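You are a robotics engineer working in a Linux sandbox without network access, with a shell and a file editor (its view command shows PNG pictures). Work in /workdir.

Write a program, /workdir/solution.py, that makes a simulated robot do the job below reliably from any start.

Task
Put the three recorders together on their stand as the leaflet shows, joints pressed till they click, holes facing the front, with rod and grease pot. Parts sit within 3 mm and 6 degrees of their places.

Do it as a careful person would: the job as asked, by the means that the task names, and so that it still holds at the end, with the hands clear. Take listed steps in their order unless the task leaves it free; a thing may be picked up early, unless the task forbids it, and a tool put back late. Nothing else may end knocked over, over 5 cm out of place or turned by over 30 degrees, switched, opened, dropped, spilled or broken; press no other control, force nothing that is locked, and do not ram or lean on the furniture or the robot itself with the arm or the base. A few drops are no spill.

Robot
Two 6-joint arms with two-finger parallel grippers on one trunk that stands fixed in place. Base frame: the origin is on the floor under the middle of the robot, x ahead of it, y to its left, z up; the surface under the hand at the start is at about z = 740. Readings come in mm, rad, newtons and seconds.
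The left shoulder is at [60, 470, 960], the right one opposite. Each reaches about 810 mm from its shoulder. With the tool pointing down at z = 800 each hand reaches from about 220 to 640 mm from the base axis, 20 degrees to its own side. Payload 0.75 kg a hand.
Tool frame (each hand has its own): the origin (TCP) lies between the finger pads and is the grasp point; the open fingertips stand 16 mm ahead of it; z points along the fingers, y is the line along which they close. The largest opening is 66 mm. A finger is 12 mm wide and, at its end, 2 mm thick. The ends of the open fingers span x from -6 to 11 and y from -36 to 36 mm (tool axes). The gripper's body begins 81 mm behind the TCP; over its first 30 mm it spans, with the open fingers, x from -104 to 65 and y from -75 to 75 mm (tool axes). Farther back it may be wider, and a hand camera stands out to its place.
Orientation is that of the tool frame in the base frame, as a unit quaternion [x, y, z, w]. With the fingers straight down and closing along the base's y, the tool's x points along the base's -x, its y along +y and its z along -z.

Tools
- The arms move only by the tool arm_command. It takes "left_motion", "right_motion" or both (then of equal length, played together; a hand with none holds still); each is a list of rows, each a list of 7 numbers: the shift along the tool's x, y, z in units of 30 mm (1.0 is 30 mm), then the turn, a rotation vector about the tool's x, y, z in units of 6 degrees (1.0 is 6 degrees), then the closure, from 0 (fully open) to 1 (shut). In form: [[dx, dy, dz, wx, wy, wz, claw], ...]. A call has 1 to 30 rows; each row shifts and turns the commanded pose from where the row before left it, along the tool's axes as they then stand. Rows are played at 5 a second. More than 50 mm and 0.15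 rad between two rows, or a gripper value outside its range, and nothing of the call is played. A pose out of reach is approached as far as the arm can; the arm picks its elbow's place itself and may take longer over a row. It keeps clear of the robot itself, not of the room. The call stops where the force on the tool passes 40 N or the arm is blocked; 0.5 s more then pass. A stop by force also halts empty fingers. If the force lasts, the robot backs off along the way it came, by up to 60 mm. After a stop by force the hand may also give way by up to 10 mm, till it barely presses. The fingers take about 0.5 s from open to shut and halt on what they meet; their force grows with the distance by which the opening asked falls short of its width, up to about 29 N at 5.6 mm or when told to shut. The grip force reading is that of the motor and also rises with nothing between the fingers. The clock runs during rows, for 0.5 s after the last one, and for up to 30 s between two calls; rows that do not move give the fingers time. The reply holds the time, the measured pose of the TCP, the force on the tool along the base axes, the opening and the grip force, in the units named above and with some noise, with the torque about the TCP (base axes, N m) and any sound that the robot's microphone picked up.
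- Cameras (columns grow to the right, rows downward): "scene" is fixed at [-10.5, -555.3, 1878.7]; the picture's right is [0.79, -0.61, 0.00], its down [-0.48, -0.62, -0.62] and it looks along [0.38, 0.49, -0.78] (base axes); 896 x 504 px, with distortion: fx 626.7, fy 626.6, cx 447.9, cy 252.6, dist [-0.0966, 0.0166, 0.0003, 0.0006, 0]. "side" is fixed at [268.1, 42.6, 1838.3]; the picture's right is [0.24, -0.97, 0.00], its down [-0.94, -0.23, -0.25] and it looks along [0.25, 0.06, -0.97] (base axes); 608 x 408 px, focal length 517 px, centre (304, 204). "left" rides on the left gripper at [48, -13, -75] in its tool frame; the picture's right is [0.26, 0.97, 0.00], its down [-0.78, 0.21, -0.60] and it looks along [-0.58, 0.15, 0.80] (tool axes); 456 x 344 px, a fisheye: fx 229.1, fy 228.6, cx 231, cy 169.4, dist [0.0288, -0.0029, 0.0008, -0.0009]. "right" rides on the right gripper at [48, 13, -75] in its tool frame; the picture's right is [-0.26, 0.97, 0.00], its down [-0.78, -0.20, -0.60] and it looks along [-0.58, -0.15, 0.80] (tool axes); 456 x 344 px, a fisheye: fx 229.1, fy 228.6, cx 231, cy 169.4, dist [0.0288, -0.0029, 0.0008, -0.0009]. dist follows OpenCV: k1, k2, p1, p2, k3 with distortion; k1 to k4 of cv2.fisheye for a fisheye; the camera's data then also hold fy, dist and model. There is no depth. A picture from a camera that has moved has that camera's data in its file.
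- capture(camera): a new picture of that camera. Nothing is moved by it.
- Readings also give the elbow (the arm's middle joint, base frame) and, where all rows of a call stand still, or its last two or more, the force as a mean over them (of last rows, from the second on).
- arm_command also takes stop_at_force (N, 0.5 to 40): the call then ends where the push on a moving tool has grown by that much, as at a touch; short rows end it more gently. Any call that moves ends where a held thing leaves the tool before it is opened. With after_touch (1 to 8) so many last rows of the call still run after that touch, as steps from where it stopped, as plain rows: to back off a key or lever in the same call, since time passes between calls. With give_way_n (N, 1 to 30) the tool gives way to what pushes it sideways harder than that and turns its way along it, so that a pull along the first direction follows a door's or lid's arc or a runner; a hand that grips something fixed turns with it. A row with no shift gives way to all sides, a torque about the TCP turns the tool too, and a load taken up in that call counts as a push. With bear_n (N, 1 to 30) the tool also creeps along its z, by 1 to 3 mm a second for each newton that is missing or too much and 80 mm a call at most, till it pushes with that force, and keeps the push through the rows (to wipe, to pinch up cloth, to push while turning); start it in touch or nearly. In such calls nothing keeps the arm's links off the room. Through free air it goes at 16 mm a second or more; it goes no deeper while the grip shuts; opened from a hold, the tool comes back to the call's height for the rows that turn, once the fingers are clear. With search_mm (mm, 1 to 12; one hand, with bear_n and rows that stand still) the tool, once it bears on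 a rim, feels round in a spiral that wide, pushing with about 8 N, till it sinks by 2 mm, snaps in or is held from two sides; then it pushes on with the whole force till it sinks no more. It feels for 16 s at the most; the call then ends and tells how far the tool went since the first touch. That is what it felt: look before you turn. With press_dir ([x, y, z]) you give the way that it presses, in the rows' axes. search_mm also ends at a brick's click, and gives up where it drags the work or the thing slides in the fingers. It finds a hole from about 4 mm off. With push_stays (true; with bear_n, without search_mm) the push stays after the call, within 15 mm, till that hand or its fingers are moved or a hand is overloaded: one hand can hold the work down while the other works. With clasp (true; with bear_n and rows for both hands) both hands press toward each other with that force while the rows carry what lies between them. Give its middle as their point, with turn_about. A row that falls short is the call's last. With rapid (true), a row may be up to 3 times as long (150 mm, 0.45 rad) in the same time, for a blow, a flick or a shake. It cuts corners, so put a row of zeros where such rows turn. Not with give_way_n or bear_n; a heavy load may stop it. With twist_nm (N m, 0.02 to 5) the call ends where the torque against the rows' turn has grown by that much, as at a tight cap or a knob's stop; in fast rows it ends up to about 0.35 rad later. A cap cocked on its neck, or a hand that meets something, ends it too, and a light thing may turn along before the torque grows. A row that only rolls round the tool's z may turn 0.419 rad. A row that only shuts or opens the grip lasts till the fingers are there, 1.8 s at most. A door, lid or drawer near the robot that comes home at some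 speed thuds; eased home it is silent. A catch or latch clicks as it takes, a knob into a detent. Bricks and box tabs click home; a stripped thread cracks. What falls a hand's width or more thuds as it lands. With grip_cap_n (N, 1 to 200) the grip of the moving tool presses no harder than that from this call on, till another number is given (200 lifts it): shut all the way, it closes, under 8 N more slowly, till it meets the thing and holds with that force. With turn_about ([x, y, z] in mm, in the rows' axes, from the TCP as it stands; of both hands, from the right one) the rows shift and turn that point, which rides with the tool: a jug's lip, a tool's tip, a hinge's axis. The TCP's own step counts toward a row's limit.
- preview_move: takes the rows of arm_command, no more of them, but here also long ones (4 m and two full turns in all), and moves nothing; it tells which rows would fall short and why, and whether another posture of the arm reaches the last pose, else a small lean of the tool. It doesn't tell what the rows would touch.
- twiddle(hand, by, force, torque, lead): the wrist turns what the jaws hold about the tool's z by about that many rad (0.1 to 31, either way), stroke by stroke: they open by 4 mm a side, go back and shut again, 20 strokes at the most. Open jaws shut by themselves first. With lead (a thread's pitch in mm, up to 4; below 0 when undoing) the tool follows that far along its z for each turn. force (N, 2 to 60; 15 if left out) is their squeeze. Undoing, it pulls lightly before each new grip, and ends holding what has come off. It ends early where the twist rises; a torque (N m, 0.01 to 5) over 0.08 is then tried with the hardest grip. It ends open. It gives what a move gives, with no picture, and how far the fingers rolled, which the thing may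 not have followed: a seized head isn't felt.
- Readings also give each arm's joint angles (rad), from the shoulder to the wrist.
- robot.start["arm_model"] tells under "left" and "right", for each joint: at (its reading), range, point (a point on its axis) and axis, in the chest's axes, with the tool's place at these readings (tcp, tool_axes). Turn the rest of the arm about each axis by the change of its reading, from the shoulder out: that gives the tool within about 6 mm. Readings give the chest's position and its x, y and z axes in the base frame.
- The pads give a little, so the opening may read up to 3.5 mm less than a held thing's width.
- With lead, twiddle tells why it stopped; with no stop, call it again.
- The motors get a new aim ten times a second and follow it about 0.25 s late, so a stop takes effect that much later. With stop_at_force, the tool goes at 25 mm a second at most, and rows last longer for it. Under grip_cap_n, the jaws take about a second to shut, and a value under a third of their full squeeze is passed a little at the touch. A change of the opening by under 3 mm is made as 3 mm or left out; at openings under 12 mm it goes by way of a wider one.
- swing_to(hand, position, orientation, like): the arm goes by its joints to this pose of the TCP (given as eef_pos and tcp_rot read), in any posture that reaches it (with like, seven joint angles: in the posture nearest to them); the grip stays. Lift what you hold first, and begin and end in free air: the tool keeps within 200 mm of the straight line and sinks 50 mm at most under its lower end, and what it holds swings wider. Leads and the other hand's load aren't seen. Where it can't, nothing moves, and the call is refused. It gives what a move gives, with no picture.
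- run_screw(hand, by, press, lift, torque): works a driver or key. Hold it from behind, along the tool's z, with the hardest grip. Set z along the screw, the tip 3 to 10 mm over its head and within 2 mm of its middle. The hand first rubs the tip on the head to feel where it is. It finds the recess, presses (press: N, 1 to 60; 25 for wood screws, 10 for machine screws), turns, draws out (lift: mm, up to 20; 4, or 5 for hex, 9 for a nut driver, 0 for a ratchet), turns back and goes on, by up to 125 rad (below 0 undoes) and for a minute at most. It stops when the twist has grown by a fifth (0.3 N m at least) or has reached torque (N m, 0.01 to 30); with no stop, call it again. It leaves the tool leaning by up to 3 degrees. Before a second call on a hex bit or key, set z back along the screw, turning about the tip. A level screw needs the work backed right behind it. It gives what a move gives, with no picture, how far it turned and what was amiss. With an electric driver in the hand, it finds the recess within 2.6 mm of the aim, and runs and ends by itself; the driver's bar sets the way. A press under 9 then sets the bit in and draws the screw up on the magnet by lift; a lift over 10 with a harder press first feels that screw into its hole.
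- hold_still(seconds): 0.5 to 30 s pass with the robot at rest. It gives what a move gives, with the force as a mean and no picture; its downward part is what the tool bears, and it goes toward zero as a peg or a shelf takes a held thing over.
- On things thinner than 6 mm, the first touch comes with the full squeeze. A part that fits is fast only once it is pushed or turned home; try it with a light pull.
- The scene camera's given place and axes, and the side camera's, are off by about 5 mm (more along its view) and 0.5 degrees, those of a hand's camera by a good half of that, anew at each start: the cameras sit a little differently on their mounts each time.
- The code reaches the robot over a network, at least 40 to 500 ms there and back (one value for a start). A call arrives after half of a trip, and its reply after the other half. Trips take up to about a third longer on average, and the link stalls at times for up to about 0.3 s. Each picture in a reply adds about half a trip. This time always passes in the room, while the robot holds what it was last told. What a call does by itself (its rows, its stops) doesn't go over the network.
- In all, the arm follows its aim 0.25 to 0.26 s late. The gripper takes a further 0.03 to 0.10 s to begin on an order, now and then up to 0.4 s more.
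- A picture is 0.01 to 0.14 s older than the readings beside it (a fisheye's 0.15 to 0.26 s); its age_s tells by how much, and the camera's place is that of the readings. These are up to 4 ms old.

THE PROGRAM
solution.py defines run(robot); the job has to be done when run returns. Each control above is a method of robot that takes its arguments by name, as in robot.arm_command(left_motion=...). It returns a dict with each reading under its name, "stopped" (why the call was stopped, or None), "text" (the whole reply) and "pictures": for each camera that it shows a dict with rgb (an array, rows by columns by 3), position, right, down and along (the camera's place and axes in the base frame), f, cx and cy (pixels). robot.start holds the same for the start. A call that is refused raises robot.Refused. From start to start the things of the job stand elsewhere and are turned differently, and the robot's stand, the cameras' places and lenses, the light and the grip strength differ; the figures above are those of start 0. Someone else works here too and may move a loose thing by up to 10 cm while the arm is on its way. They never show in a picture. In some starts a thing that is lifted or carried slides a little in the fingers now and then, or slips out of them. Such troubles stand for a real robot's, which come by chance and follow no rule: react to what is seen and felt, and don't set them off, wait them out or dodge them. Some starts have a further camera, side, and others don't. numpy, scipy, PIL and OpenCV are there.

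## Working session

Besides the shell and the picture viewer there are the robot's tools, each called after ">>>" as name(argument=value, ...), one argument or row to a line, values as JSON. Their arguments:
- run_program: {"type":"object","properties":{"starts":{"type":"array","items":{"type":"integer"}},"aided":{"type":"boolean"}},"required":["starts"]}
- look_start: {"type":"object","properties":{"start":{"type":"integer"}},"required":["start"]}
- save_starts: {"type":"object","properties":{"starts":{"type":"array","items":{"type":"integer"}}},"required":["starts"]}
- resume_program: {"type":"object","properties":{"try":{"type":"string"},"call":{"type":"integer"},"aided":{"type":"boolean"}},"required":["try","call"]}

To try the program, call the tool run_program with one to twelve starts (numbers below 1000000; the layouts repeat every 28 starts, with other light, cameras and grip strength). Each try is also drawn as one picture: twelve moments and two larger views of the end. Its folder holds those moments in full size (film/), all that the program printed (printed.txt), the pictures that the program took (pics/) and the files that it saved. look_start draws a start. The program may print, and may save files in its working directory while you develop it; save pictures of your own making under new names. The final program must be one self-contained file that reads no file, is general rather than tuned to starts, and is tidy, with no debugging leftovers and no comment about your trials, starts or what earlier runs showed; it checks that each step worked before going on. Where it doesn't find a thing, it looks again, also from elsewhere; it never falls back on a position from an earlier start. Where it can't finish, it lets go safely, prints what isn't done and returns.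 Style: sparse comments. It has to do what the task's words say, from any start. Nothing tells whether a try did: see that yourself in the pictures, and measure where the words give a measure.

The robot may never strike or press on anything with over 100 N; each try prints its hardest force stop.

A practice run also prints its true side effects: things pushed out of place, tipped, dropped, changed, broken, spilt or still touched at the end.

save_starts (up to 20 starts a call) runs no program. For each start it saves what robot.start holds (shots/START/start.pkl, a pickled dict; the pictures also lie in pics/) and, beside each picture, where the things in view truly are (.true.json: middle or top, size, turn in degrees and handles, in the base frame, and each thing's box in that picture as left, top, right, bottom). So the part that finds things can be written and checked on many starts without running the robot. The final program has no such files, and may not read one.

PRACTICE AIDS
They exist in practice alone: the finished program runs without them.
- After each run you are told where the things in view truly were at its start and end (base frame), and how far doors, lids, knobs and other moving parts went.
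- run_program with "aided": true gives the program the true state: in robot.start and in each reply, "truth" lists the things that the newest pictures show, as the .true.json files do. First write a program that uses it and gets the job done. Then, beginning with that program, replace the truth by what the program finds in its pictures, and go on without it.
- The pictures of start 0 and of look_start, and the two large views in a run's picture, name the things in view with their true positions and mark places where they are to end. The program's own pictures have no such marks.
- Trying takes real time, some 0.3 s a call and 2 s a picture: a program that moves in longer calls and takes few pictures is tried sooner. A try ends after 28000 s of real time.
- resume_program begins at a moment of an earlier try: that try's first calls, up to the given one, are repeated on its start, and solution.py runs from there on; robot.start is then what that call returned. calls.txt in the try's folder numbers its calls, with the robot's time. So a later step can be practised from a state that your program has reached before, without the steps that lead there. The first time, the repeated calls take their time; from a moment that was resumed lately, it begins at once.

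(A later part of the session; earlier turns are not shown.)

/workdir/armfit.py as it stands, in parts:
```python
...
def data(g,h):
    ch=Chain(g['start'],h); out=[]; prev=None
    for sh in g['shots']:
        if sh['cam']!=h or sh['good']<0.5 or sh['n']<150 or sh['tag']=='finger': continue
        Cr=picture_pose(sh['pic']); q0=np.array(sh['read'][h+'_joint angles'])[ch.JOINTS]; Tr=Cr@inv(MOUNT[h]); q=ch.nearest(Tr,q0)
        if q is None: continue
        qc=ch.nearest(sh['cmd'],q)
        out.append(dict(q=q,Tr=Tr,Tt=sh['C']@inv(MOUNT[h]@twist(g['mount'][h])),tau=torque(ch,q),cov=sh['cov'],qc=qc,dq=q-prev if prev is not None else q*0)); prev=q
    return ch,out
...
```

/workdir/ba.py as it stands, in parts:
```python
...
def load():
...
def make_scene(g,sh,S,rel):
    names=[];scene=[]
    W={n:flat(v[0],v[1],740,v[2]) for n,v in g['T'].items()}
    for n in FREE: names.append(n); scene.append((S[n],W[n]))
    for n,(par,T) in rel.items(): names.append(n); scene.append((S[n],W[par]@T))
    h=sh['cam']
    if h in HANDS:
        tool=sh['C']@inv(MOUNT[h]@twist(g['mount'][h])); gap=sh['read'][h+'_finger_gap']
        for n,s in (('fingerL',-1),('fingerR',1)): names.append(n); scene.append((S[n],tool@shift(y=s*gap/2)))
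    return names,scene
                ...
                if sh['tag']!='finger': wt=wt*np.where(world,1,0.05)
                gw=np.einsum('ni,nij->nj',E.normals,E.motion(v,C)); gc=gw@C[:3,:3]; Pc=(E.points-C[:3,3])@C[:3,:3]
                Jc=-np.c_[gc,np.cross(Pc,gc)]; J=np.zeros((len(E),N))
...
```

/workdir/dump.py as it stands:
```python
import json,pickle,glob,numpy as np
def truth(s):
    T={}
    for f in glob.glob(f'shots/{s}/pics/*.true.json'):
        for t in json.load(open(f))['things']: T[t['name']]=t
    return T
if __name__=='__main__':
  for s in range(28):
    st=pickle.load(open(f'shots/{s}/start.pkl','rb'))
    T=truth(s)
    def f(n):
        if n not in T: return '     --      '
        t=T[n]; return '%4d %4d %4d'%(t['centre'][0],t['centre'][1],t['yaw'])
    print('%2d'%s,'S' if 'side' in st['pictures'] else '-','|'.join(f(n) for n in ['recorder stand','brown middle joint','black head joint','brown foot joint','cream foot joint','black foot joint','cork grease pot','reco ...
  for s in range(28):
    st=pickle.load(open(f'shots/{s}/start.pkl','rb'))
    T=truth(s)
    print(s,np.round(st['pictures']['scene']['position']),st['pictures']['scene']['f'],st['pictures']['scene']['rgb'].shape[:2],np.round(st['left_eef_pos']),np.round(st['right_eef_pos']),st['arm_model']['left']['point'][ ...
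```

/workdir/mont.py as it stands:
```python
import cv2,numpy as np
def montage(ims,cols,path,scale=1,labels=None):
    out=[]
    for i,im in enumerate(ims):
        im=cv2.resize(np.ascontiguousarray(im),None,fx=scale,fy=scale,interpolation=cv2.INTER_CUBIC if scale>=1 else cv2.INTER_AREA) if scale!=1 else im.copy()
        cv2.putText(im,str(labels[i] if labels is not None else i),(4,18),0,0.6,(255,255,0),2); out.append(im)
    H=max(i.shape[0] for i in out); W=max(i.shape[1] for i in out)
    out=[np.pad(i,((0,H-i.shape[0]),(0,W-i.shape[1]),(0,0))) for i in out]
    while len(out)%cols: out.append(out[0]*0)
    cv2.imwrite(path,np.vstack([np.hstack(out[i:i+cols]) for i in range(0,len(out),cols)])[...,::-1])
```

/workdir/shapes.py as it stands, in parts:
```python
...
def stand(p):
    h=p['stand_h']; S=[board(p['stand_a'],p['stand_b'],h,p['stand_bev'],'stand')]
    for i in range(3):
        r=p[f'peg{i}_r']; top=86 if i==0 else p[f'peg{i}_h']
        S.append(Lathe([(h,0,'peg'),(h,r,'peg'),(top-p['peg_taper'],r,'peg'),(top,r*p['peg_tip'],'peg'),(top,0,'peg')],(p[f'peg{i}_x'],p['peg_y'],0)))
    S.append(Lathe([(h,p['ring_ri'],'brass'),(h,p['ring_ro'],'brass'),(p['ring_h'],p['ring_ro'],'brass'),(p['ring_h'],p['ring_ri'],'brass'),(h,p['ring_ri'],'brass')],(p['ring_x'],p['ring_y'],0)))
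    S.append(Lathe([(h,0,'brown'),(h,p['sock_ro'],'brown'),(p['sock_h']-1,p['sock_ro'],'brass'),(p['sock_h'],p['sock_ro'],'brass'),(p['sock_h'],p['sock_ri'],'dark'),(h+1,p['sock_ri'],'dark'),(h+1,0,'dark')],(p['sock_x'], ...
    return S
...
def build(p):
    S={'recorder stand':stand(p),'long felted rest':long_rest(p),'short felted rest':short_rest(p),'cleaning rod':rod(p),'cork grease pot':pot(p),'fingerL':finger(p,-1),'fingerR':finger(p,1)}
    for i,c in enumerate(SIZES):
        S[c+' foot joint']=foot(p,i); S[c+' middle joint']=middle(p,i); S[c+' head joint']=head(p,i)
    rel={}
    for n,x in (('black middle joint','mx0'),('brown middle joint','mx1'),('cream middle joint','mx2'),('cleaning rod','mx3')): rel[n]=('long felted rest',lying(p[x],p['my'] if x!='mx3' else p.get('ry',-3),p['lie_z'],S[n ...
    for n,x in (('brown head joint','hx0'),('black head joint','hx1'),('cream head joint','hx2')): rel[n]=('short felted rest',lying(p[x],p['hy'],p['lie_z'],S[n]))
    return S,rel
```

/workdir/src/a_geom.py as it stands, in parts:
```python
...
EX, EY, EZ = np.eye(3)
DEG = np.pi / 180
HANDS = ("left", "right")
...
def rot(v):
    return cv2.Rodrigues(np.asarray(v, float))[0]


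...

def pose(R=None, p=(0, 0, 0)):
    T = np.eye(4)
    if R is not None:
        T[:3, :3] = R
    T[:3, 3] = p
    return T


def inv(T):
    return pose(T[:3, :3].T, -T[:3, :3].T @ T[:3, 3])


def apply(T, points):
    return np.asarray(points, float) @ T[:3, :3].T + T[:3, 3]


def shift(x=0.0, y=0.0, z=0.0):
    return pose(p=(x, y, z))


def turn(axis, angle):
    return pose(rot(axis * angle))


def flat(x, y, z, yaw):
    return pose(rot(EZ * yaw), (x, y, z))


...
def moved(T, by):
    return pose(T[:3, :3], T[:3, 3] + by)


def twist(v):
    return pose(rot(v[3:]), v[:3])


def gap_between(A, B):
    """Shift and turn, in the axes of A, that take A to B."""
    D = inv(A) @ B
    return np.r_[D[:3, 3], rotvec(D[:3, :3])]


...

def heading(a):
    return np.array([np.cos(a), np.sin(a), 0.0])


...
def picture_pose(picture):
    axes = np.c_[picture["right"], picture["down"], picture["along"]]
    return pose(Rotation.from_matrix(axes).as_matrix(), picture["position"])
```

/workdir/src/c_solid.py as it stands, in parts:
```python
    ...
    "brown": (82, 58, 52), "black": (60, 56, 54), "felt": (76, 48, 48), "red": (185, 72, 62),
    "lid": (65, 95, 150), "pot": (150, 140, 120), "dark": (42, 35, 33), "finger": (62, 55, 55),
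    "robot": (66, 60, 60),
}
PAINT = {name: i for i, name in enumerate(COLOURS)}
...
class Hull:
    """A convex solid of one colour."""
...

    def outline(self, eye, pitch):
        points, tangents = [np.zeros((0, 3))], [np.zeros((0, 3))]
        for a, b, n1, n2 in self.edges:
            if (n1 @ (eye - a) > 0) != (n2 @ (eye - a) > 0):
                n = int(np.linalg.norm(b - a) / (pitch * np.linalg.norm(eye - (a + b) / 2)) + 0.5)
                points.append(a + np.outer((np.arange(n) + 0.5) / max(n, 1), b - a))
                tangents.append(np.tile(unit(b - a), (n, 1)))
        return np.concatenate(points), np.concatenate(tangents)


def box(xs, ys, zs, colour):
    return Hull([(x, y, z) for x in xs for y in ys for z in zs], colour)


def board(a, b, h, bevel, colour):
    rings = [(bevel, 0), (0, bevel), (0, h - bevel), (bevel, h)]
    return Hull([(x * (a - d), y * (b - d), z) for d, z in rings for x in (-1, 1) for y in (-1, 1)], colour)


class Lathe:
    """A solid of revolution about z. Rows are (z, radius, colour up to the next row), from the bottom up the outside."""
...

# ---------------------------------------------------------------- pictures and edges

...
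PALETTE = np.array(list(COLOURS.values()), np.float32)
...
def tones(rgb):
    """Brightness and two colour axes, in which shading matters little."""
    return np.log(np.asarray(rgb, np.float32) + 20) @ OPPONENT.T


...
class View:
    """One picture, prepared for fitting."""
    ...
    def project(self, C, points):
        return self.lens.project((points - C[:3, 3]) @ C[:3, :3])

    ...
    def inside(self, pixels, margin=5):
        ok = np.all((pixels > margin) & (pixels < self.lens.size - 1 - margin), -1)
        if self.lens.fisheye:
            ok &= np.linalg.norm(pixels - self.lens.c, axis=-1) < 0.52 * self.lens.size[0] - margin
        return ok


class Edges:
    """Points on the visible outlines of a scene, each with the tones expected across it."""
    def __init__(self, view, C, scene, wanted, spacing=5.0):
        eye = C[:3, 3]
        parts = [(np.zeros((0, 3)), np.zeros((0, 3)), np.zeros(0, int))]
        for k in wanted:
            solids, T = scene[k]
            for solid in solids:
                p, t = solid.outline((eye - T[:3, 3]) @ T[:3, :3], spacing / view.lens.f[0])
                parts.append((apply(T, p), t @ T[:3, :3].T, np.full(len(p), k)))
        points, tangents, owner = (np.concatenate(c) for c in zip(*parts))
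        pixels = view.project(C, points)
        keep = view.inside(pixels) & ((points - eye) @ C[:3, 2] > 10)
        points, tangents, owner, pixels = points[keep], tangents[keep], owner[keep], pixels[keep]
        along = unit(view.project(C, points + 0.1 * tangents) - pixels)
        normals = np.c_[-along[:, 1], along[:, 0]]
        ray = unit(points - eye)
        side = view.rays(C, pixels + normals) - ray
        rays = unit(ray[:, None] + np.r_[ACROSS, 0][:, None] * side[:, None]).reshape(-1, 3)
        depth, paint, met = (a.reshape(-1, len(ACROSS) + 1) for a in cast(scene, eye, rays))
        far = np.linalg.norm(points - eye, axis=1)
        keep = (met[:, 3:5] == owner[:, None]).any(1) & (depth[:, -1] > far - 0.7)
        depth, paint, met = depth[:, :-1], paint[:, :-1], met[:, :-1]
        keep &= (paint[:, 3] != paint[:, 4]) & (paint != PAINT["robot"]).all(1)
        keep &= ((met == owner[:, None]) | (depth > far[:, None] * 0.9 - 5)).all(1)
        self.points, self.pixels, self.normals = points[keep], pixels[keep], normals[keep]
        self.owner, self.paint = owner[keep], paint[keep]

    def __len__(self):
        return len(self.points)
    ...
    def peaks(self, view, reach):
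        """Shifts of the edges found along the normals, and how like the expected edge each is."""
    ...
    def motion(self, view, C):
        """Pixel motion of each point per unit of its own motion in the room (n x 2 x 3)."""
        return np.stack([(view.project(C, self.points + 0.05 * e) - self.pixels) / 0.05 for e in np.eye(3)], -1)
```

```bash
cd /workdir; mkdir -p old; cp -r src old/src0; cp *.py old/; python3 - <<'E'
import re
s=open('src/a_geom.py').read()
s=s.replace('''def pose(R=None, p=(0, 0, 0)):
    T = np.eye(4)
    if R is not None:
        T[:3, :3] = R
    T[:3, 3] = p
    return T


def inv(T):
    return pose(T[:3, :3].T, -T[:3, :3].T @ T[:3, 3])


def apply(T, points):
    return np.asarray(points, float) @ T[:3, :3].T + T[:3, 3]
''','''def spin(axis, angle):
    """Rotations about base axis 0, 1 or 2 for an array of angles."""
    i, j = (axis + 1) % 3, (axis + 2) % 3
    R = np.zeros(np.shape(angle) + (3, 3))
    R[..., axis, axis] = 1
    R[..., i, i] = R[..., j, j] = np.cos(angle)
    R[..., j, i] = np.sin(angle)
    R[..., i, j] = -R[..., j, i]
    return R


def pose(R=np.eye(3), p=(0, 0, 0)):
    T = np.zeros(np.broadcast_shapes(np.shape(R)[:-2], np.shape(p)[:-1]) + (4, 4))
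    T[..., :3, :3], T[..., :3, 3], T[..., 3, 3] = R, p, 1
    return T


def inv(T):
    R = np.swapaxes(T[..., :3, :3], -1, -2)
    return pose(R, -(R @ T[..., :3, 3:])[..., 0])


def apply(T, points):
    points = np.asarray(points, float)
    return points @ np.swapaxes(T[..., :3, :3], -1, -2) + (T[..., None, :3, 3] if points.ndim > 1 else T[..., :3, 3])


def adjoint(T):
    """Takes a small motion (shift, turn) from the axes of T to those of its parent."""
    R = T[:3, :3]
    return np.block([[R, np.cross(T[:3, 3], R.T).T], [0 * R, R]])
''')
s=s.replace('''def turn(axis, angle):
    return pose(rot(axis * angle))


def flat(x, y, z, yaw):
    return pose(rot(EZ * yaw), (x, y, z))
''','''def turn(axis, angle):
    return pose(spin(axis, angle))


def flat(x, y, z, yaw):
    return pose(spin(2, yaw), np.stack(np.broadcast_arrays(x, y, z), -1))
''')
s=s.replace('''    return pose(T[:3, :3], T[:3, 3] + by)''','''    return pose(T[..., :3, :3], T[..., :3, 3] + by)''')
s=s.replace('''def heading(a):
    return np.array([np.cos(a), np.sin(a), 0.0])''','''def heading(a):
    return np.stack([np.cos(a), np.sin(a), 0 * a], -1)''')
open('src/a_geom.py','w').write(s)
E
cat > src/b_kin.py <<'E'
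from a_geom import *

# ---------------------------------------------------------------- kinematics

JOINTS = [0, 1, 3, 4, 5, 6]


class Chain:
    """Forward and inverse kinematics of one arm for arrays of postures, with its calibration."""

    def __init__(self, start, hand):
        model = start["arm_model"][hand]
        chest = pose(np.array(start["chest axes"], float).T, start["chest position"])
        points = apply(chest, np.array(model["point"])[JOINTS])
        self.sign = np.array([-1, 1, 1, -1, 1, -1.0]) if hand == "left" else np.ones(6)
        self.limits = np.array(model["range"])[JOINTS]
        self.base = pose(p=points[1])
        self.offset = np.zeros(6)
        self.upper = np.linalg.norm(points[2] - points[1])
        self.fore = np.linalg.norm(points[4] - points[2])
        self.hand = np.linalg.norm(apply(chest, model["tcp"]) - points[4])
        d = points[2] - points[1]
        self.bend = np.arctan2(np.hypot(d[0], d[1]), d[2]) - model["at"][1]

    def links(self, q):
        """Poses of the upper arm, the forearm, the wrist and the tool, each with z along it."""
        a = np.moveaxis((q + self.offset) * self.sign, -1, 0)
        upper = self.base @ pose(spin(2, a[0]) @ spin(1, a[1] + self.bend))
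        fore = upper @ pose(spin(1, a[2] - self.bend), EZ * self.upper)
        wrist = fore @ pose(spin(2, a[3]), EZ * self.fore)
        return upper, fore, wrist, wrist @ pose(spin(1, a[4]) @ spin(2, a[5])) @ shift(z=self.hand)

    def forward(self, q):
        return self.links(q)[3]

    def axes(self, q):
        """A point on each joint's axis, and its direction."""
        upper, fore, wrist, tool = self.links(q)
        points = [T[:3, 3] for T in (upper, upper, fore, wrist, wrist, wrist)]
        along = [self.base[:3, 2], upper[:3, 1], fore[:3, 1], fore[:3, 2], wrist[:3, 1], tool[:3, 2]]
        return np.array(points), np.array(along) * self.sign[:, None]

    def jacobian(self, q, about):
        points, along = self.axes(q)
        return np.r_[np.cross(along, about - points).T, along.T]

    def weight(self, q):
        """Torque of the arm's own weight about each joint, in N m."""
        upper, fore, wrist, tool = self.links(q)
        masses = ((0.8, upper, (0, 0, 150), 2), (0.55, fore, (0, 0, 165), 4), (0.9, tool, (-12, 0, -115), 6))
        return sum(-0.00981 * mass * self.jacobian(q, apply(T, at))[2] * (np.arange(6) < n) for mass, T, at, n in masses)

    def inverse(self, T):
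        """The two postures (elbow up, wrist bent either way) for each pose; nan where it is out of reach."""
        T = inv(self.base) @ T
        w = T[..., :3, 3] - T[..., :3, 2] * self.hand
        d = np.linalg.norm(w, axis=-1)
        d = np.where((d > 100) & (d < self.upper + self.fore - 0.01), d, np.nan)
        line = np.arctan2(np.hypot(w[..., 0], w[..., 1]), w[..., 2])
        a0 = np.arctan2(w[..., 1], w[..., 0])
        a1 = line - np.arccos((d * d + self.upper ** 2 - self.fore ** 2) / (2 * d * self.upper)) - self.bend
        a12 = line + np.arccos((d * d + self.fore ** 2 - self.upper ** 2) / (2 * d * self.fore))
        M = spin(1, -a12) @ spin(2, -a0) @ T[..., :3, :3]
        found = [np.stack([a0, a1, a12 - a1, np.arctan2(s * M[..., 1, 2], s * M[..., 0, 2]),
                           s * np.arccos(np.clip(M[..., 2, 2], -1, 1)),
                           np.arctan2(s * M[..., 2, 1], -s * M[..., 2, 0])], -1) for s in (1, -1)]
        return np.array(found) * self.sign - self.offset

    def slack(self, q):
        """How far a posture is from the nearest end of a joint's range."""
        return np.nan_to_num(np.minimum(q - self.limits[:, 0], self.limits[:, 1] - q).min(-1), nan=-1.0)

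    def nearest(self, T, q):
        a, b = self.inverse(T)
        return np.where((np.abs(a - q).sum(-1) < np.abs(b - q).sum(-1))[..., None], a, b)
E
python3 - <<'E'
s=open('/workdir/src/c_solid.py').read()
s=s.replace('''        self.owner, self.paint = owner[keep], paint[keep]
''','''        self.owner, self.paint = owner[keep], paint[keep]
        self.outward = ((met[:, 3] == owner) * 1.0 - (met[:, 4] == owner))[keep]
''')
s=s.replace('''    def outline(self, eye, pitch):
        points, tangents = [np.zeros((0, 3))], [np.zeros((0, 3))]
''','''    def distance(self, points):
        return (points @ self.planes[:, :3].T + self.planes[:, 3]).max(-1)

    def outline(self, eye, pitch):
        points, tangents = [np.zeros((0, 3))], [np.zeros((0, 3))]
''')
s=s.replace('''    def outline(self, eye, pitch):
        eye = eye - self.at
''','''    def distance(self, points):
        """Distance to the cylinder that encloses the solid."""
        p = points - self.at
        out = np.hypot(p[..., 0], p[..., 1]) + self.bounds[0]
        beyond = np.maximum(p[..., 2] + self.bounds[2], self.bounds[5] - p[..., 2])
        return np.hypot(np.maximum(out, 0), np.maximum(beyond, 0)) + np.minimum(np.maximum(out, beyond), 0)

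    def outline(self, eye, pitch):
        eye = eye - self.at
''')
s=s.replace('''        keep &= (paint[:, 3] != paint[:, 4]) & (paint != PAINT["robot"]).all(1)
''','''        contrast = np.linalg.norm(tones(PALETTE[paint[:, 3]]) - tones(PALETTE[paint[:, 4]]), axis=1)
        keep &= (contrast > 0.2) & (paint != PAINT["robot"]).all(1)
''')
s=s.replace('''"finger": (62, 55, 55),
    "robot": (66, 60, 60),''','''"paper": (205, 192, 165),
    "robot": (66, 60, 60),''')
open('/workdir/src/c_solid.py','w').write(s)
E
cat > src/d_parts.py <<'E'
from c_solid import *

# ---------------------------------------------------------------- the things of the job

# Each recorder is the brown one scaled: (across, along).
SCALES = {"brown": (1.0, 1.0), "cream": (0.76, 0.689), "black": (0.635, 0.521)}
TRIM = {"brown": "cream", "cream": "brown", "black": "cream"}
STAND_TOP = 24.0
PEGS = {"brown": (-88.5, 6.7, 86.0), "cream": (-16.0, 4.7, 66.0), "black": (46.3, 3.8, 55.0)}
RING, SOCKET = (98.5, -24.0), (102.5, 28.2)
LOW_TENON, TOP_TENON = 16.8, 20.8


def foot_shape(colour):
    k, n = SCALES[colour]
    top, trim = 104.5 * n, TRIM[colour]
    rows = [(0, 8 * k, trim), (0, 21 * k, trim), (8.7 * k, 21 * k, trim), (8.7 * k, 19.3 * k, colour)]
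    rows += [(z * n, r * k, colour) for z, r in ((20, 15.5), (34, 12.3), (54, 11.7), (80, 16.8), (92, 17.7), (104.5, 15.8))]
    return [Lathe(rows + [(top, 10.7 * k, "dark"), (top - LOW_TENON * k, 10.7 * k, "dark"), (top - LOW_TENON * k, 0, "dark")])]


def middle_shape(colour):
    k, n = SCALES[colour]
    a, b = LOW_TENON * k, LOW_TENON * k + 190 * n
    top = b + TOP_TENON * k
    return [Lathe([(0, 0, "dark"), (0, 7 * k, "cork"), (0, 9.5 * k, "cork"), (a, 9.5 * k, colour), (a, 12.4 * k, colour),
                   (b, 14.6 * k, colour), (b, 11.6 * k, "cork"), (top, 11.6 * k, "cork"), (top, 8 * k, "dark"), (top, 0, "dark")])]


def head_shape(colour):
    k, n = SCALES[colour]

    def band(z, below, above):
        a, b, trim = z * n - 2 * k, z * n + 2 * k, TRIM[colour]
        return [(a, below * k, trim), (a, 16.6 * k, trim), (b, 16.6 * k, trim), (b, above * k, colour)]

    def wood(*profile):
        return [(z * n, r * k, colour) for z, r in profile]

    socket = [(TOP_TENON * k, 0, "dark"), (TOP_TENON * k, 12.8 * k, "dark"), (0, 12.8 * k, colour)]
    return [Lathe(socket + wood((0, 16), (9.8, 19), (27.8, 18.1)) + band(44.3, 14.3, 15.1) + band(126.4, 15.7, 15.1)
                  + wood((141.3, 18.1), (157, 15.4), (178, 9), (178, 0)))]


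def rod_shape():
    return [Lathe([(0, 0, "oak"), (0, 2.6, "oak"), (171.6, 2.6, "red"), (171.6, 4.6, "red"), (174.6, 6.6, "red"),
                   (221.6, 6.6, "red"), (224.6, 4.6, "red"), (224.6, 0, "red")])]


def pot_shape():
    return [Lathe([(0, 0, "pot"), (0, 14.4, "pot"), (13.2, 14.4, "lid"), (13.2, 14.9, "lid"), (20.6, 14.9, "lid"), (20.6, 0, "lid")])]


def stand_shape():
    h = STAND_TOP
    pegs = [Lathe([(h, 0, "peg"), (h, r, "peg"), (top - 5, r, "peg"), (top, 0.57 * r, "peg"), (top, 0, "peg")], (x, 0, 0))
            for x, r, top in PEGS.values()]
    ring = Lathe([(h, 15.5, "brass"), (h, 20.2, "brass"), (30, 20.2, "brass"), (30, 15.5, "brass"), (h, 15.5, "brass")], (*RING, 0))
    socket = Lathe([(h, 0, "brown"), (h, 8.2, "brown"), (61, 8.2, "brass"), (62, 8.2, "brass"), (62, 3.7, "dark"),
                    (h + 1, 3.7, "dark"), (h + 1, 0, "dark")], (*SOCKET, 0))
    return [board(125, 55, h, 4, "stand"), *pegs, ring, socket]


def leaflet_shape():
    return [Hull([(x, y, z) for x in (-210, 210) for y, z in ((-96, 0), (-90, 0), (44, 265), (48, 262))], "paper")]


# What lies on the rests: its place across and along, the radius of its cradles and where they stand.
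RESTS = {
    "long rest": ((106.5, 110), {"black middle": (-78.5, -3, 9, (-40, 36)), "brown middle": (-23.5, -3, 14, (-74, 71)),
                                 "cream middle": (31.5, -3, 11, (-52, 47)), "rod": (86, -3, 5, (-84, 88))}),
    "short rest": ((97.5, 65), {"brown head": (-67.5, 0, 16, (-30, 28)), "black head": (2.5, 0, 10, (-15, 15)),
                                "cream head": (67.5, 0, 12, (-19, 19))}),
}
CRADLE_Z = 31.8


def rest_shape(name):
    (a, b), things = RESTS[name]
    cradles = [box((x - r - 3.5, x + r + 3.5), (y - 4, y + 4), (8, CRADLE_Z - 0.5 * r), "felt")
               for x, _, r, ys in things.values() for y in ys]
    return [board(a, b, 8.5, 2.5, "oak"), *cradles]


def shapes():
    found = {"stand": stand_shape(), "leaflet": leaflet_shape(), "pot": pot_shape(), "rod": rod_shape()}
    found.update({name: rest_shape(name) for name in RESTS})
    for colour in SCALES:
        found.update({colour + " foot": foot_shape(colour), colour + " middle": middle_shape(colour),
                      colour + " head": head_shape(colour)})
    return found


# ---------------------------------------------------------------- the robot's own shape

def finger_shape(side):
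    blade = [(x, y, 16.5) for x in (-2.5, 11) for y in (-0.7, 3.5)]
    blade += [(-27, 6, -58), (-26, 30, -58), (21, 3.5, -38), (20, 25, -34), (20, 6, -84), (22, 31, -84), (-26, 6, -84), (-26, 31, -84)]
    bump = [(19.5 + 13 * np.cos(a), y, -50 + 13 * np.sin(a)) for a in np.arange(8) * np.pi / 4 for y in (3.5, 28)]
    return [Hull(np.array(corners) * (1, side, 1), "robot") for corners in (blade, bump)]


def tube(radius, start, end):
    return Lathe([(start, 0, "robot"), (start, radius, "robot"), (end, radius, "robot"), (end, 0, "robot")])


FINGERS = {side: finger_shape(side) for side in (1, -1)}
PALM = [box((-32, 32), (-76, 76), (-113, -80), "robot"), box((-32, 32), (-34, 34), (-225, -113), "robot"),
        box((-106, -32), (-30, 30), (-155, -82), "robot"), box((32, 66), (-30, 30), (-112, -77), "robot")]
UPPER_ARM, FOREARM = [tube(65, -60, 330)], [tube(45, -40, 330)]
E
cat > src/e_world.py <<'E'
from d_parts import *

# ---------------------------------------------------------------- what the robot believes

def spread(shifts, turns):
    """Standard deviations of a pose, from mm and degrees."""
    return np.r_[np.broadcast_to(shifts, 3), np.broadcast_to(turns, 3) * DEG]


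OFFSETS = np.array([1.0, 0.4, 0.4, 2.5, 2.0, 1.5]) * DEG
BASE = spread((5, 4, 2), (0.3, 0.3, 0.01))
PLAY = spread(0.35, 0.08)
MISFIT = np.diag(np.r_[spread(0.15, 0.1), 0.4] ** 2)


class Node:
    """A thing or a camera, posed in its parent (the room if there is none). Its error is six numbers of the state."""

    size = 6

    def __init__(self, name, solids=()):
        self.name, self.solids = name, solids
        self.parent, self.local, self.at = None, None, None
        if solids:
            corners = np.concatenate([s.corners for s in solids])
            self.centre = (corners.min(0) + corners.max(0)) / 2
            self.reach = np.linalg.norm(corners - self.centre, axis=1).max()
            self.length, self.radius = corners[:, 2].max(), corners[:, 0].max()

    @property
    def pose(self):
        return self.local if self.parent is None else self.parent.pose @ self.local

    @property
    def middle(self):
        return apply(self.pose, self.centre)

    def within(self, other):
        return self is other or self.parent is not None and self.parent.within(other)

    def jacobian(self, n):
        J = np.zeros((6, n)) if self.parent is None else self.parent.jacobian(n)
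        J[:, self.at] = adjoint(self.pose)
        return J

    def nudge(self, x):
        self.local = self.local @ twist(x)


class Arm(Node):
    """An arm's readings, corrected by joint offsets, the place of its base and some play."""

    size = 18

    def __init__(self, start, hand):
        super().__init__(hand)
        self.chain, self.nominal = Chain(start, hand), Chain(start, hand)
        self.play = np.zeros(6)
        self.note(start)

    def note(self, reply):
        self.q = np.array(reply[self.name + "_joint angles"])[JOINTS]
        self.gap = reply[self.name + "_finger_gap"]
        self.read = pose(Rotation.from_quat(reply[self.name + "_tcp_rot"]).as_matrix(), reply[self.name + "_eef_pos"])
        self.refresh()

    def refresh(self):
        self.local = self.chain.forward(self.q) @ inv(self.nominal.forward(self.q)) @ self.read @ twist(self.play)

    def jacobian(self, n):
        J = np.zeros((6, n))
        J[:, self.at] = np.c_[self.chain.jacobian(self.q, np.zeros(3)), adjoint(self.chain.base), adjoint(self.local)]
        return J

    def nudge(self, x):
        self.chain.offset = self.chain.offset + x[:6]
        self.chain.base = self.chain.base @ twist(x[6:12])
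        self.play = self.play + x[12:]
        self.refresh()

    def scene(self, q=None):
        upper, fore, _, tool = self.chain.links(self.q if q is None else q)
        tool = self.local if q is None else tool
        fingers = [(solids, tool @ shift(y=side * self.gap / 2)) for side, solids in FINGERS.items()]
        return fingers + [(PALM, tool), (FOREARM, fore), (UPPER_ARM, upper)]


class World:
    """A Kalman filter over the calibration of arms and cameras and the poses of all things."""

    def __init__(self, start):
        self.arms = {hand: Arm(start, hand) for hand in HANDS}
        self.cameras = {name: Node(name) for name in start["pictures"]}
        self.things = {name: Node(name, solids) for name, solids in shapes().items()}
        self.nodes = [*self.arms.values(), *self.cameras.values(), *self.things.values()]
        self.n = 0
        for node in self.nodes:
            node.at = slice(self.n, self.n + node.size)
            self.n += node.size
        self.P = np.zeros((self.n, self.n))
        self.mounts = {}
        for arm in self.arms.values():
            self.P[arm.at, arm.at] = np.diag(np.r_[OFFSETS, BASE, PLAY] ** 2)
        for name, camera in self.cameras.items():
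            C = picture_pose(start["pictures"][name])
            if name in HANDS:
                self.mounts[name] = inv(self.arms[name].read) @ C
                self.put(camera, self.arms[name], self.mounts[name], spread(3, 0.4))
            else:
                self.put(camera, None, C, spread((5, 5, 9), 0.5))

    def put(self, node, parent, local, doubt):
        """Forget where node was. doubt is a covariance or standard deviations in its own axes."""
        node.parent, node.local = parent, local
        self.P[node.at] = self.P[:, node.at] = 0
        self.loosen(node, doubt)

    def loosen(self, node, doubt):
        self.P[node.at, node.at] += np.diag(doubt ** 2) if doubt.ndim == 1 else doubt

    def hand_on(self, node, parent):
        """Give node another parent where it stands."""
        F = np.eye(self.n)
        F[node.at] = adjoint(inv(node.pose)) @ (node.jacobian(self.n) - (parent.jacobian(self.n) if parent else 0))
        self.P = F @ self.P @ F.T
        node.parent, node.local = parent, inv(parent.pose) @ node.pose if parent else node.pose

    def doubt(self, node, other, T):
        """Covariance of the motion of node against other, about and along the pose T."""
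        A = adjoint(inv(T)) @ (node.jacobian(self.n) - other.jacobian(self.n))
        return A @ self.P @ A.T

    def note(self, reply):
        for arm in self.arms.values():
            before = arm.read
            arm.note(reply)
            step = np.abs(gap_between(before, arm.read) * (1, 1, 1, 150, 150, 150)).max()
            kept = np.exp(-step / 150)
            play = slice(arm.at.stop - 6, arm.at.stop)
            self.P[play] *= kept
            self.P[:, play] *= kept
            self.P[play, play] += np.diag((1 - kept ** 2) * PLAY ** 2)
            arm.play = arm.play * kept
            arm.refresh()

    def view(self, camera, picture):
        view = View(camera, picture)
        if camera in HANDS:
            self.arms[camera].read = view.read @ inv(self.mounts[camera])
            self.arms[camera].refresh()
        return view

    def nudge(self, x):
        for node in self.nodes:
            if node.local is not None:
                node.nudge(x[node.at])

    def placed(self):
        return [thing for thing in self.things.values() if thing.local is not None]

    def scene(self, camera=None):
        scene = [(thing.solids, thing.pose) for thing in self.placed()]
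        for hand, arm in self.arms.items():
            scene += arm.scene()[:2 if hand == camera else None]
        return scene

    def leverage(self, view, C, camera, edges, things):
        """For each thing: its edges, how they move with it (or swell), and how it moves with the state."""
        pull = np.einsum("ni,nij->nj", edges.normals, edges.motion(view, C))
        for k in np.unique(edges.owner):
            i = np.flatnonzero(edges.owner == k)
            middle = things[k].middle
            J = np.c_[pull[i], np.cross(edges.points[i] - middle, pull[i]), edges.outward[i]]
            A = adjoint(pose(p=-middle)) @ (things[k].jacobian(self.n) - camera.jacobian(self.n))
            yield things[k], i, J, A

    def align(self, view, wanted):
        """Pull the state onto the edges in a picture, coarse to fine."""
        things, camera = self.placed(), self.cameras[view.camera]
        total, information, support, width = np.zeros(self.n), np.zeros((self.n, self.n)), {}, None
        while width != 1.0:
            C = camera.pose
            edges = Edges(view, C, self.scene(view.camera), [k for k, t in enumerate(things) if t in wanted], 4.0)
            groups = [g for g in self.leverage(view, C, camera, edges, things) if len(g[1]) >= 5]
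            if not groups:
                break
            gates = [np.sqrt(((J[:, :6] @ (A @ self.P @ A.T)) * J[:, :6]).sum(1)) for _, _, J, A in groups]
            widest = np.clip(1.3 * max(np.percentile(gate, 80) for gate in gates), 1.7, 22)
            width = widest if width is None else max(0.68 * width, 1.0)
            gates = [np.clip(1.3 * gate, 1.7, widest) * width / widest for gate in gates]
            shifts, likeness = edges.peaks(view, int(2.5 * width) + 2)
            x = np.zeros(self.n)
            for _ in range(3):
                information, pull = np.zeros((self.n, self.n)), np.zeros(self.n)
                for (thing, i, J, A), gate in zip(groups, gates):
                    gate = np.maximum(gate, 1.0)
                    near = likeness[i] * np.exp(-0.5 * ((shifts[i] - (J[:, :6] @ (A @ x))[:, None]) / gate[:, None]) ** 2)
                    mass = near.sum(1)
                    weighted = J.T * (mass / (mass + 0.1) / gate ** 2)
                    H = weighted @ J
                    damp = np.linalg.inv(np.eye(7) + H @ MISFIT)
                    information += A.T @ (damp @ H)[:6, :6] @ A
                    pull += A.T @ (damp @ weighted @ ((near * shifts[i]).sum(1) / (mass + 1e-9)))[:6]
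                    support[thing] = (len(i), (mass > 0.25).mean())
                x = np.linalg.solve(np.eye(self.n) + self.P @ information, self.P @ pull - total)
            self.nudge(x)
            total += x
        return total, information, support

    def fit(self, view, wanted=None):
        """Learn from a picture. Returns for each thing in view how many edge points it has and what share was seen."""
        wanted, report = set(wanted or self.placed()), {}
        while True:
            total, information, support = self.align(view, wanted)
            report.update(support)
            absent = {thing for thing, (_, share) in support.items() if share < 0.35}
            if not absent:
                P = np.linalg.solve(np.eye(self.n) + self.P @ information, self.P)
                self.P = (P + P.T) / 2
                return report
            self.nudge(-total)
            wanted -= absent
E
cat > src/dev.py <<'E'
"""Development helpers: not part of the final program."""
from e_world import *
import pickle,time
np.set_printoptions(precision=2,suppress=True,linewidth=170)
NAMES={'recorder stand':'stand','long felted rest':'long rest','short felted rest':'short rest','cork grease pot':'pot','cleaning rod':'rod','recorder leaflet':'leaflet'}
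def short(n): return NAMES.get(n,n.replace(' joint',''))
def truths(lst): return {short(t['name']):t for t in lst or []}
def seed(W,T,s=1.0):
    for n,th in W.things.items():
        if n in T and (n in('stand','pot','leaflet') or 'rest' in n or 'foot' in n):
            t=T[n]; W.put(th,None,flat(t['centre'][0],t['centre'][1],740,t['yaw']*DEG),spread((s,s,0.05),(0.02,0.02,s/2)))
    for r,(size,things) in RESTS.items():
        for n,(x,y,*_) in things.items():
            th=W.things[n]; W.put(th,W.things[r],pose(spin(0,-np.pi/2),(x,y-th.length/2,CRADLE_Z)),spread((0.3,0.3,0.7),(0.2,0.2,1)))
def overlay(W,view,scale=2,spacing=2,gain=1.0,robot=False):
    C=W.cameras[view.camera].pose; scene=W.scene(view.camera)
    E=Edges(view,C,scene,range(len(W.placed())),spacing)
    im=cv2.resize(np.clip(view.rgb*gain,0,255).astype(np.uint8),None,fx=scale,fy=scale,interpolation=cv2.INTER_CUBIC)
    for p in (E.pixels+0.5)*scale-0.5: im[int(round(p[1])),int(round(p[0]))]=(0,255,0)
    if robot:
        for solids,T in scene[len(W.placed()):]:
            for s in solids:
                P=apply(T,s.outline((C[:3,3]-T[:3,3])@T[:3,:3],2/view.lens.f[0])[0]); P=P[(P-C[:3,3])@C[:3,2]>5]
                px=view.project(C,P); px=px[view.inside(px)]
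                for p in (px+0.5)*scale-0.5: im[int(round(p[1])),int(round(p[0]))]=(255,0,255)
    return im
E
cat > t.py <<'E'
import sys; sys.path.insert(0,'/workdir/src')
from dev import *
from dump import truth
from mont import montage
s=int(sys.argv[1])
D=pickle.load(open(f'runs/006_start{s}/log.pkl','rb'))
W=World(D['start']); T={short(k):v for k,v in truth(s).items()}
rng=np.random.default_rng(0)
seed(W,{k:{**v,'centre':np.array(v['centre'])+rng.normal(size=3)*5} for k,v in T.items()},7)
ims=[]
for k,sh in enumerate(D['shots']):
    if sh['tag']=='finger': continue
    W.note(sh['read']); v=W.view(sh['cam'],sh['pic']); t0=time.time()
    c=W.cameras[sh['cam']]; st=W.things['stand']; a=inv(c.pose)@st.pose; sd=np.sqrt(np.diag(W.doubt(st,c,st.pose)))
    rep=W.fit(v); b=inv(c.pose)@st.pose
    if k<16 or k%5==0 or 50<k<58: print(k,sh['cam'],'%.2fs'%(time.time()-t0),gap_between(a,b)*[1,1,1,57,57,57],sd[:3],' '.join('%s:%d/%.1f'%(t.name[:2]+t.name.split()[-1][:1],n,f) for t,(n,f) in rep.items() if f<0.6))
    if k in(0,1,20,60): ims.append(overlay(W,v,1 if k<2 else 2,robot=True))
for n,th in W.things.items():
    if n in T: print(n,th.middle-T[n]['centre'],end='; ')
for h,a in W.arms.items(): print('\n',h,a.chain.offset/DEG,gap_between(a.nominal.base,a.chain.base)*[1,1,1,57,57,57],gap_between(W.mounts[h],W.cameras[h].local)*[1,1,1,57,57,57],np.sqrt(np.diag(W.P))[W.cameras[h].at]*[1,1,1,57,57,57])
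montage(ims,2,'v/a.png')
E
export OMP_NUM_THREADS=1 OPENBLAS_NUM_THREADS=1; python3 t.py 1
```

```text
0 scene 0.45s [ 1.69 -0.37  4.49 -0.05  0.18 -0.05] [12.64 12.07  9.74] brm:60/0.3 crm:35/0.5 blm:33/0.2
1 side 0.21s [-1.18  9.66  5.24  0.28 -0.12  0.25] [14.21 14.    9.55] sts:147/0.5 brm:59/0.5
9 left 0.32s [ 5.6  -3.14  6.9  -0.19 -1.16  2.63] [17.42 19.9   9.73] sts:202/0.6 lor:78/0.5 brm:44/0.4 crm:19/0.6 blm:27/0.6
10 left 0.25s [ 3.17  1.94 -0.45 -0.01 -0.24  0.44] [2.52 2.01 1.98] sts:161/0.5 lor:77/0.5 brm:51/0.4 crm:10/0.3 blm:32/0.4
11 left 0.12s [ 0.66 -3.08  1.83 -0.29 -0.2   0.02] [1.85 2.71 1.04] lor:77/0.5 brm:12/0.6
12 left 0.08s [ 0.53  0.82  0.66  0.07 -0.3  -0.13] [0.99 1.47 1.02] shr:126/0.6
13 left 0.18s [ 0.11  1.38 -0.26  0.08  0.05  0.02] [0.75 0.73 0.72] lor:43/0.1 brm:33/0.2
14 left 0.08s [-0.53 -0.28 -0.11 -0.06 -0.02  0.04] [1.13 0.81 0.81] 
15 left 0.09s [ 0.07  0.04  0.36  0.04 -0.1  -0.  ] [0.62 0.64 0.7 ] 
20 left 0.10s [ 0.32 -0.18  0.34  0.02 -0.07 -0.05] [0.47 0.46 0.48] sts:228/0.5 lor:119/0.6 shr:63/0.4 blh:18/0.6
25 left 0.19s [-0.17  0.2  -0.16 -0.02 -0.   -0.02] [0.63 0.52 0.57] sts:137/0.5 lor:14/0.2 brh:107/0.6 blm:13/0.3
30 left 0.08s [ 0.27 -0.11  0.63 -0.04 -0.08 -0.01] [0.65 0.55 0.67] 
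35 left 0.11s [-0.35  0.28 -0.25  0.    0.09 -0.  ] [0.54 0.58 0.67] sts:35/0.5
40 left 0.10s [ 0.19 -0.78  0.27  0.   -0.02 -0.11] [0.54 0.56 0.5 ] sts:231/0.5 lor:45/0.4 brm:31/0.6 blm:23/0.6
52 right 0.29s [  5.39 -14.57 -15.64  -2.63  -2.85   2.71] [21.66 16.4  14.1 ] brm:123/0.5 blm:28/0.5
53 right 0.10s [ 0.05 -0.42 -0.85 -0.09  0.05  0.06] [1.02 0.99 0.98] brm:119/0.4
54 right 0.09s [-0.82 -0.61 -0.65 -0.11 -0.05 -0.04] [1.47 1.55 1.34] blm:26/0.5
55 right 0.09s [ 0.04  0.23 -0.2   0.01  0.03 -0.01] [0.59 0.44 0.89] brm:69/0.5
56 right 0.08s [-0.42  0.02 -0.02 -0.    0.02  0.08] [1.36 0.78 1.17] brm:73/0.5
57 right 0.08s [-1.43  0.08  0.6   0.04  0.08  0.12] [1.67 0.94 1.07] 
60 right 0.09s [-0.14  0.68  1.26  0.11  0.08 -0.03] [0.86 0.67 0.93] lor:124/0.6 brm:82/0.4
65 right 0.19s [ 1.05  0.12 -0.11  0.01  0.01 -0.12] [0.64 0.57 0.66] brm:101/0.4 brh:13/0.5 crh:26/0.6 blh:7/0.3
70 right 0.11s [ 0.15  0.14 -0.29 -0.06 -0.08 -0.04] [0.55 0.54 0.52] brm:108/0.4
75 right 0.09s [ 0.05  0.28  0.22  0.04 -0.04  0.11] [0.54 0.48 0.56] 
80 right 0.08s [ 0.06  0.3   0.06  0.05 -0.02  0.04] [0.56 0.46 0.5 ] 
85 right 0.08s [-0.1  -0.57 -0.78 -0.07  0.    0.04] [0.64 0.55 0.66] brm:92/0.6
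stand [ 0.15 -0.1  -0.  ]; pot [-1.11  0.82  0.3 ]; rod [ 0.42 -0.19 -0.44]; long rest [-0.35 -0.13 -1.21]; short rest [-0.57  0.76 -1.59]; brown foot [0.98 0.27 0.2 ]; brown middle [ 0.32  0.27 -0.38]; brown head [-0.55  0.54 -0.21]; cream foot [-0.33  0.85 -0.03]; cream middle [ 0.25  0.25 -0.51]; cream head [-0.94  0.59 -0.24]; black foot [0.25 0.56 0.18]; black middle [-0.09  0.26 -1.06]; black head [-0.36  0.38 -0.11]; 
 left [-0.05 -0.09 -0.14 -0.54  2.4  -1.23] [ 7.85 -0.8   0.26  0.15  0.35  0.  ] [-0.88  1.74  5.73 -0.28 -0.07  0.09] [0.33 0.16 0.2  0.03 0.23 0.31]

 right [-0.89  0.14 -0.13  2.95 -1.98  0.92] [-6.98 -2.88  1.38  0.07  0.16 -0.  ] [ 0.64 -0.23  0.68  0.13  0.13  0.18] [0.36 0.15 0.22 0.03 0.23 0.31]
```

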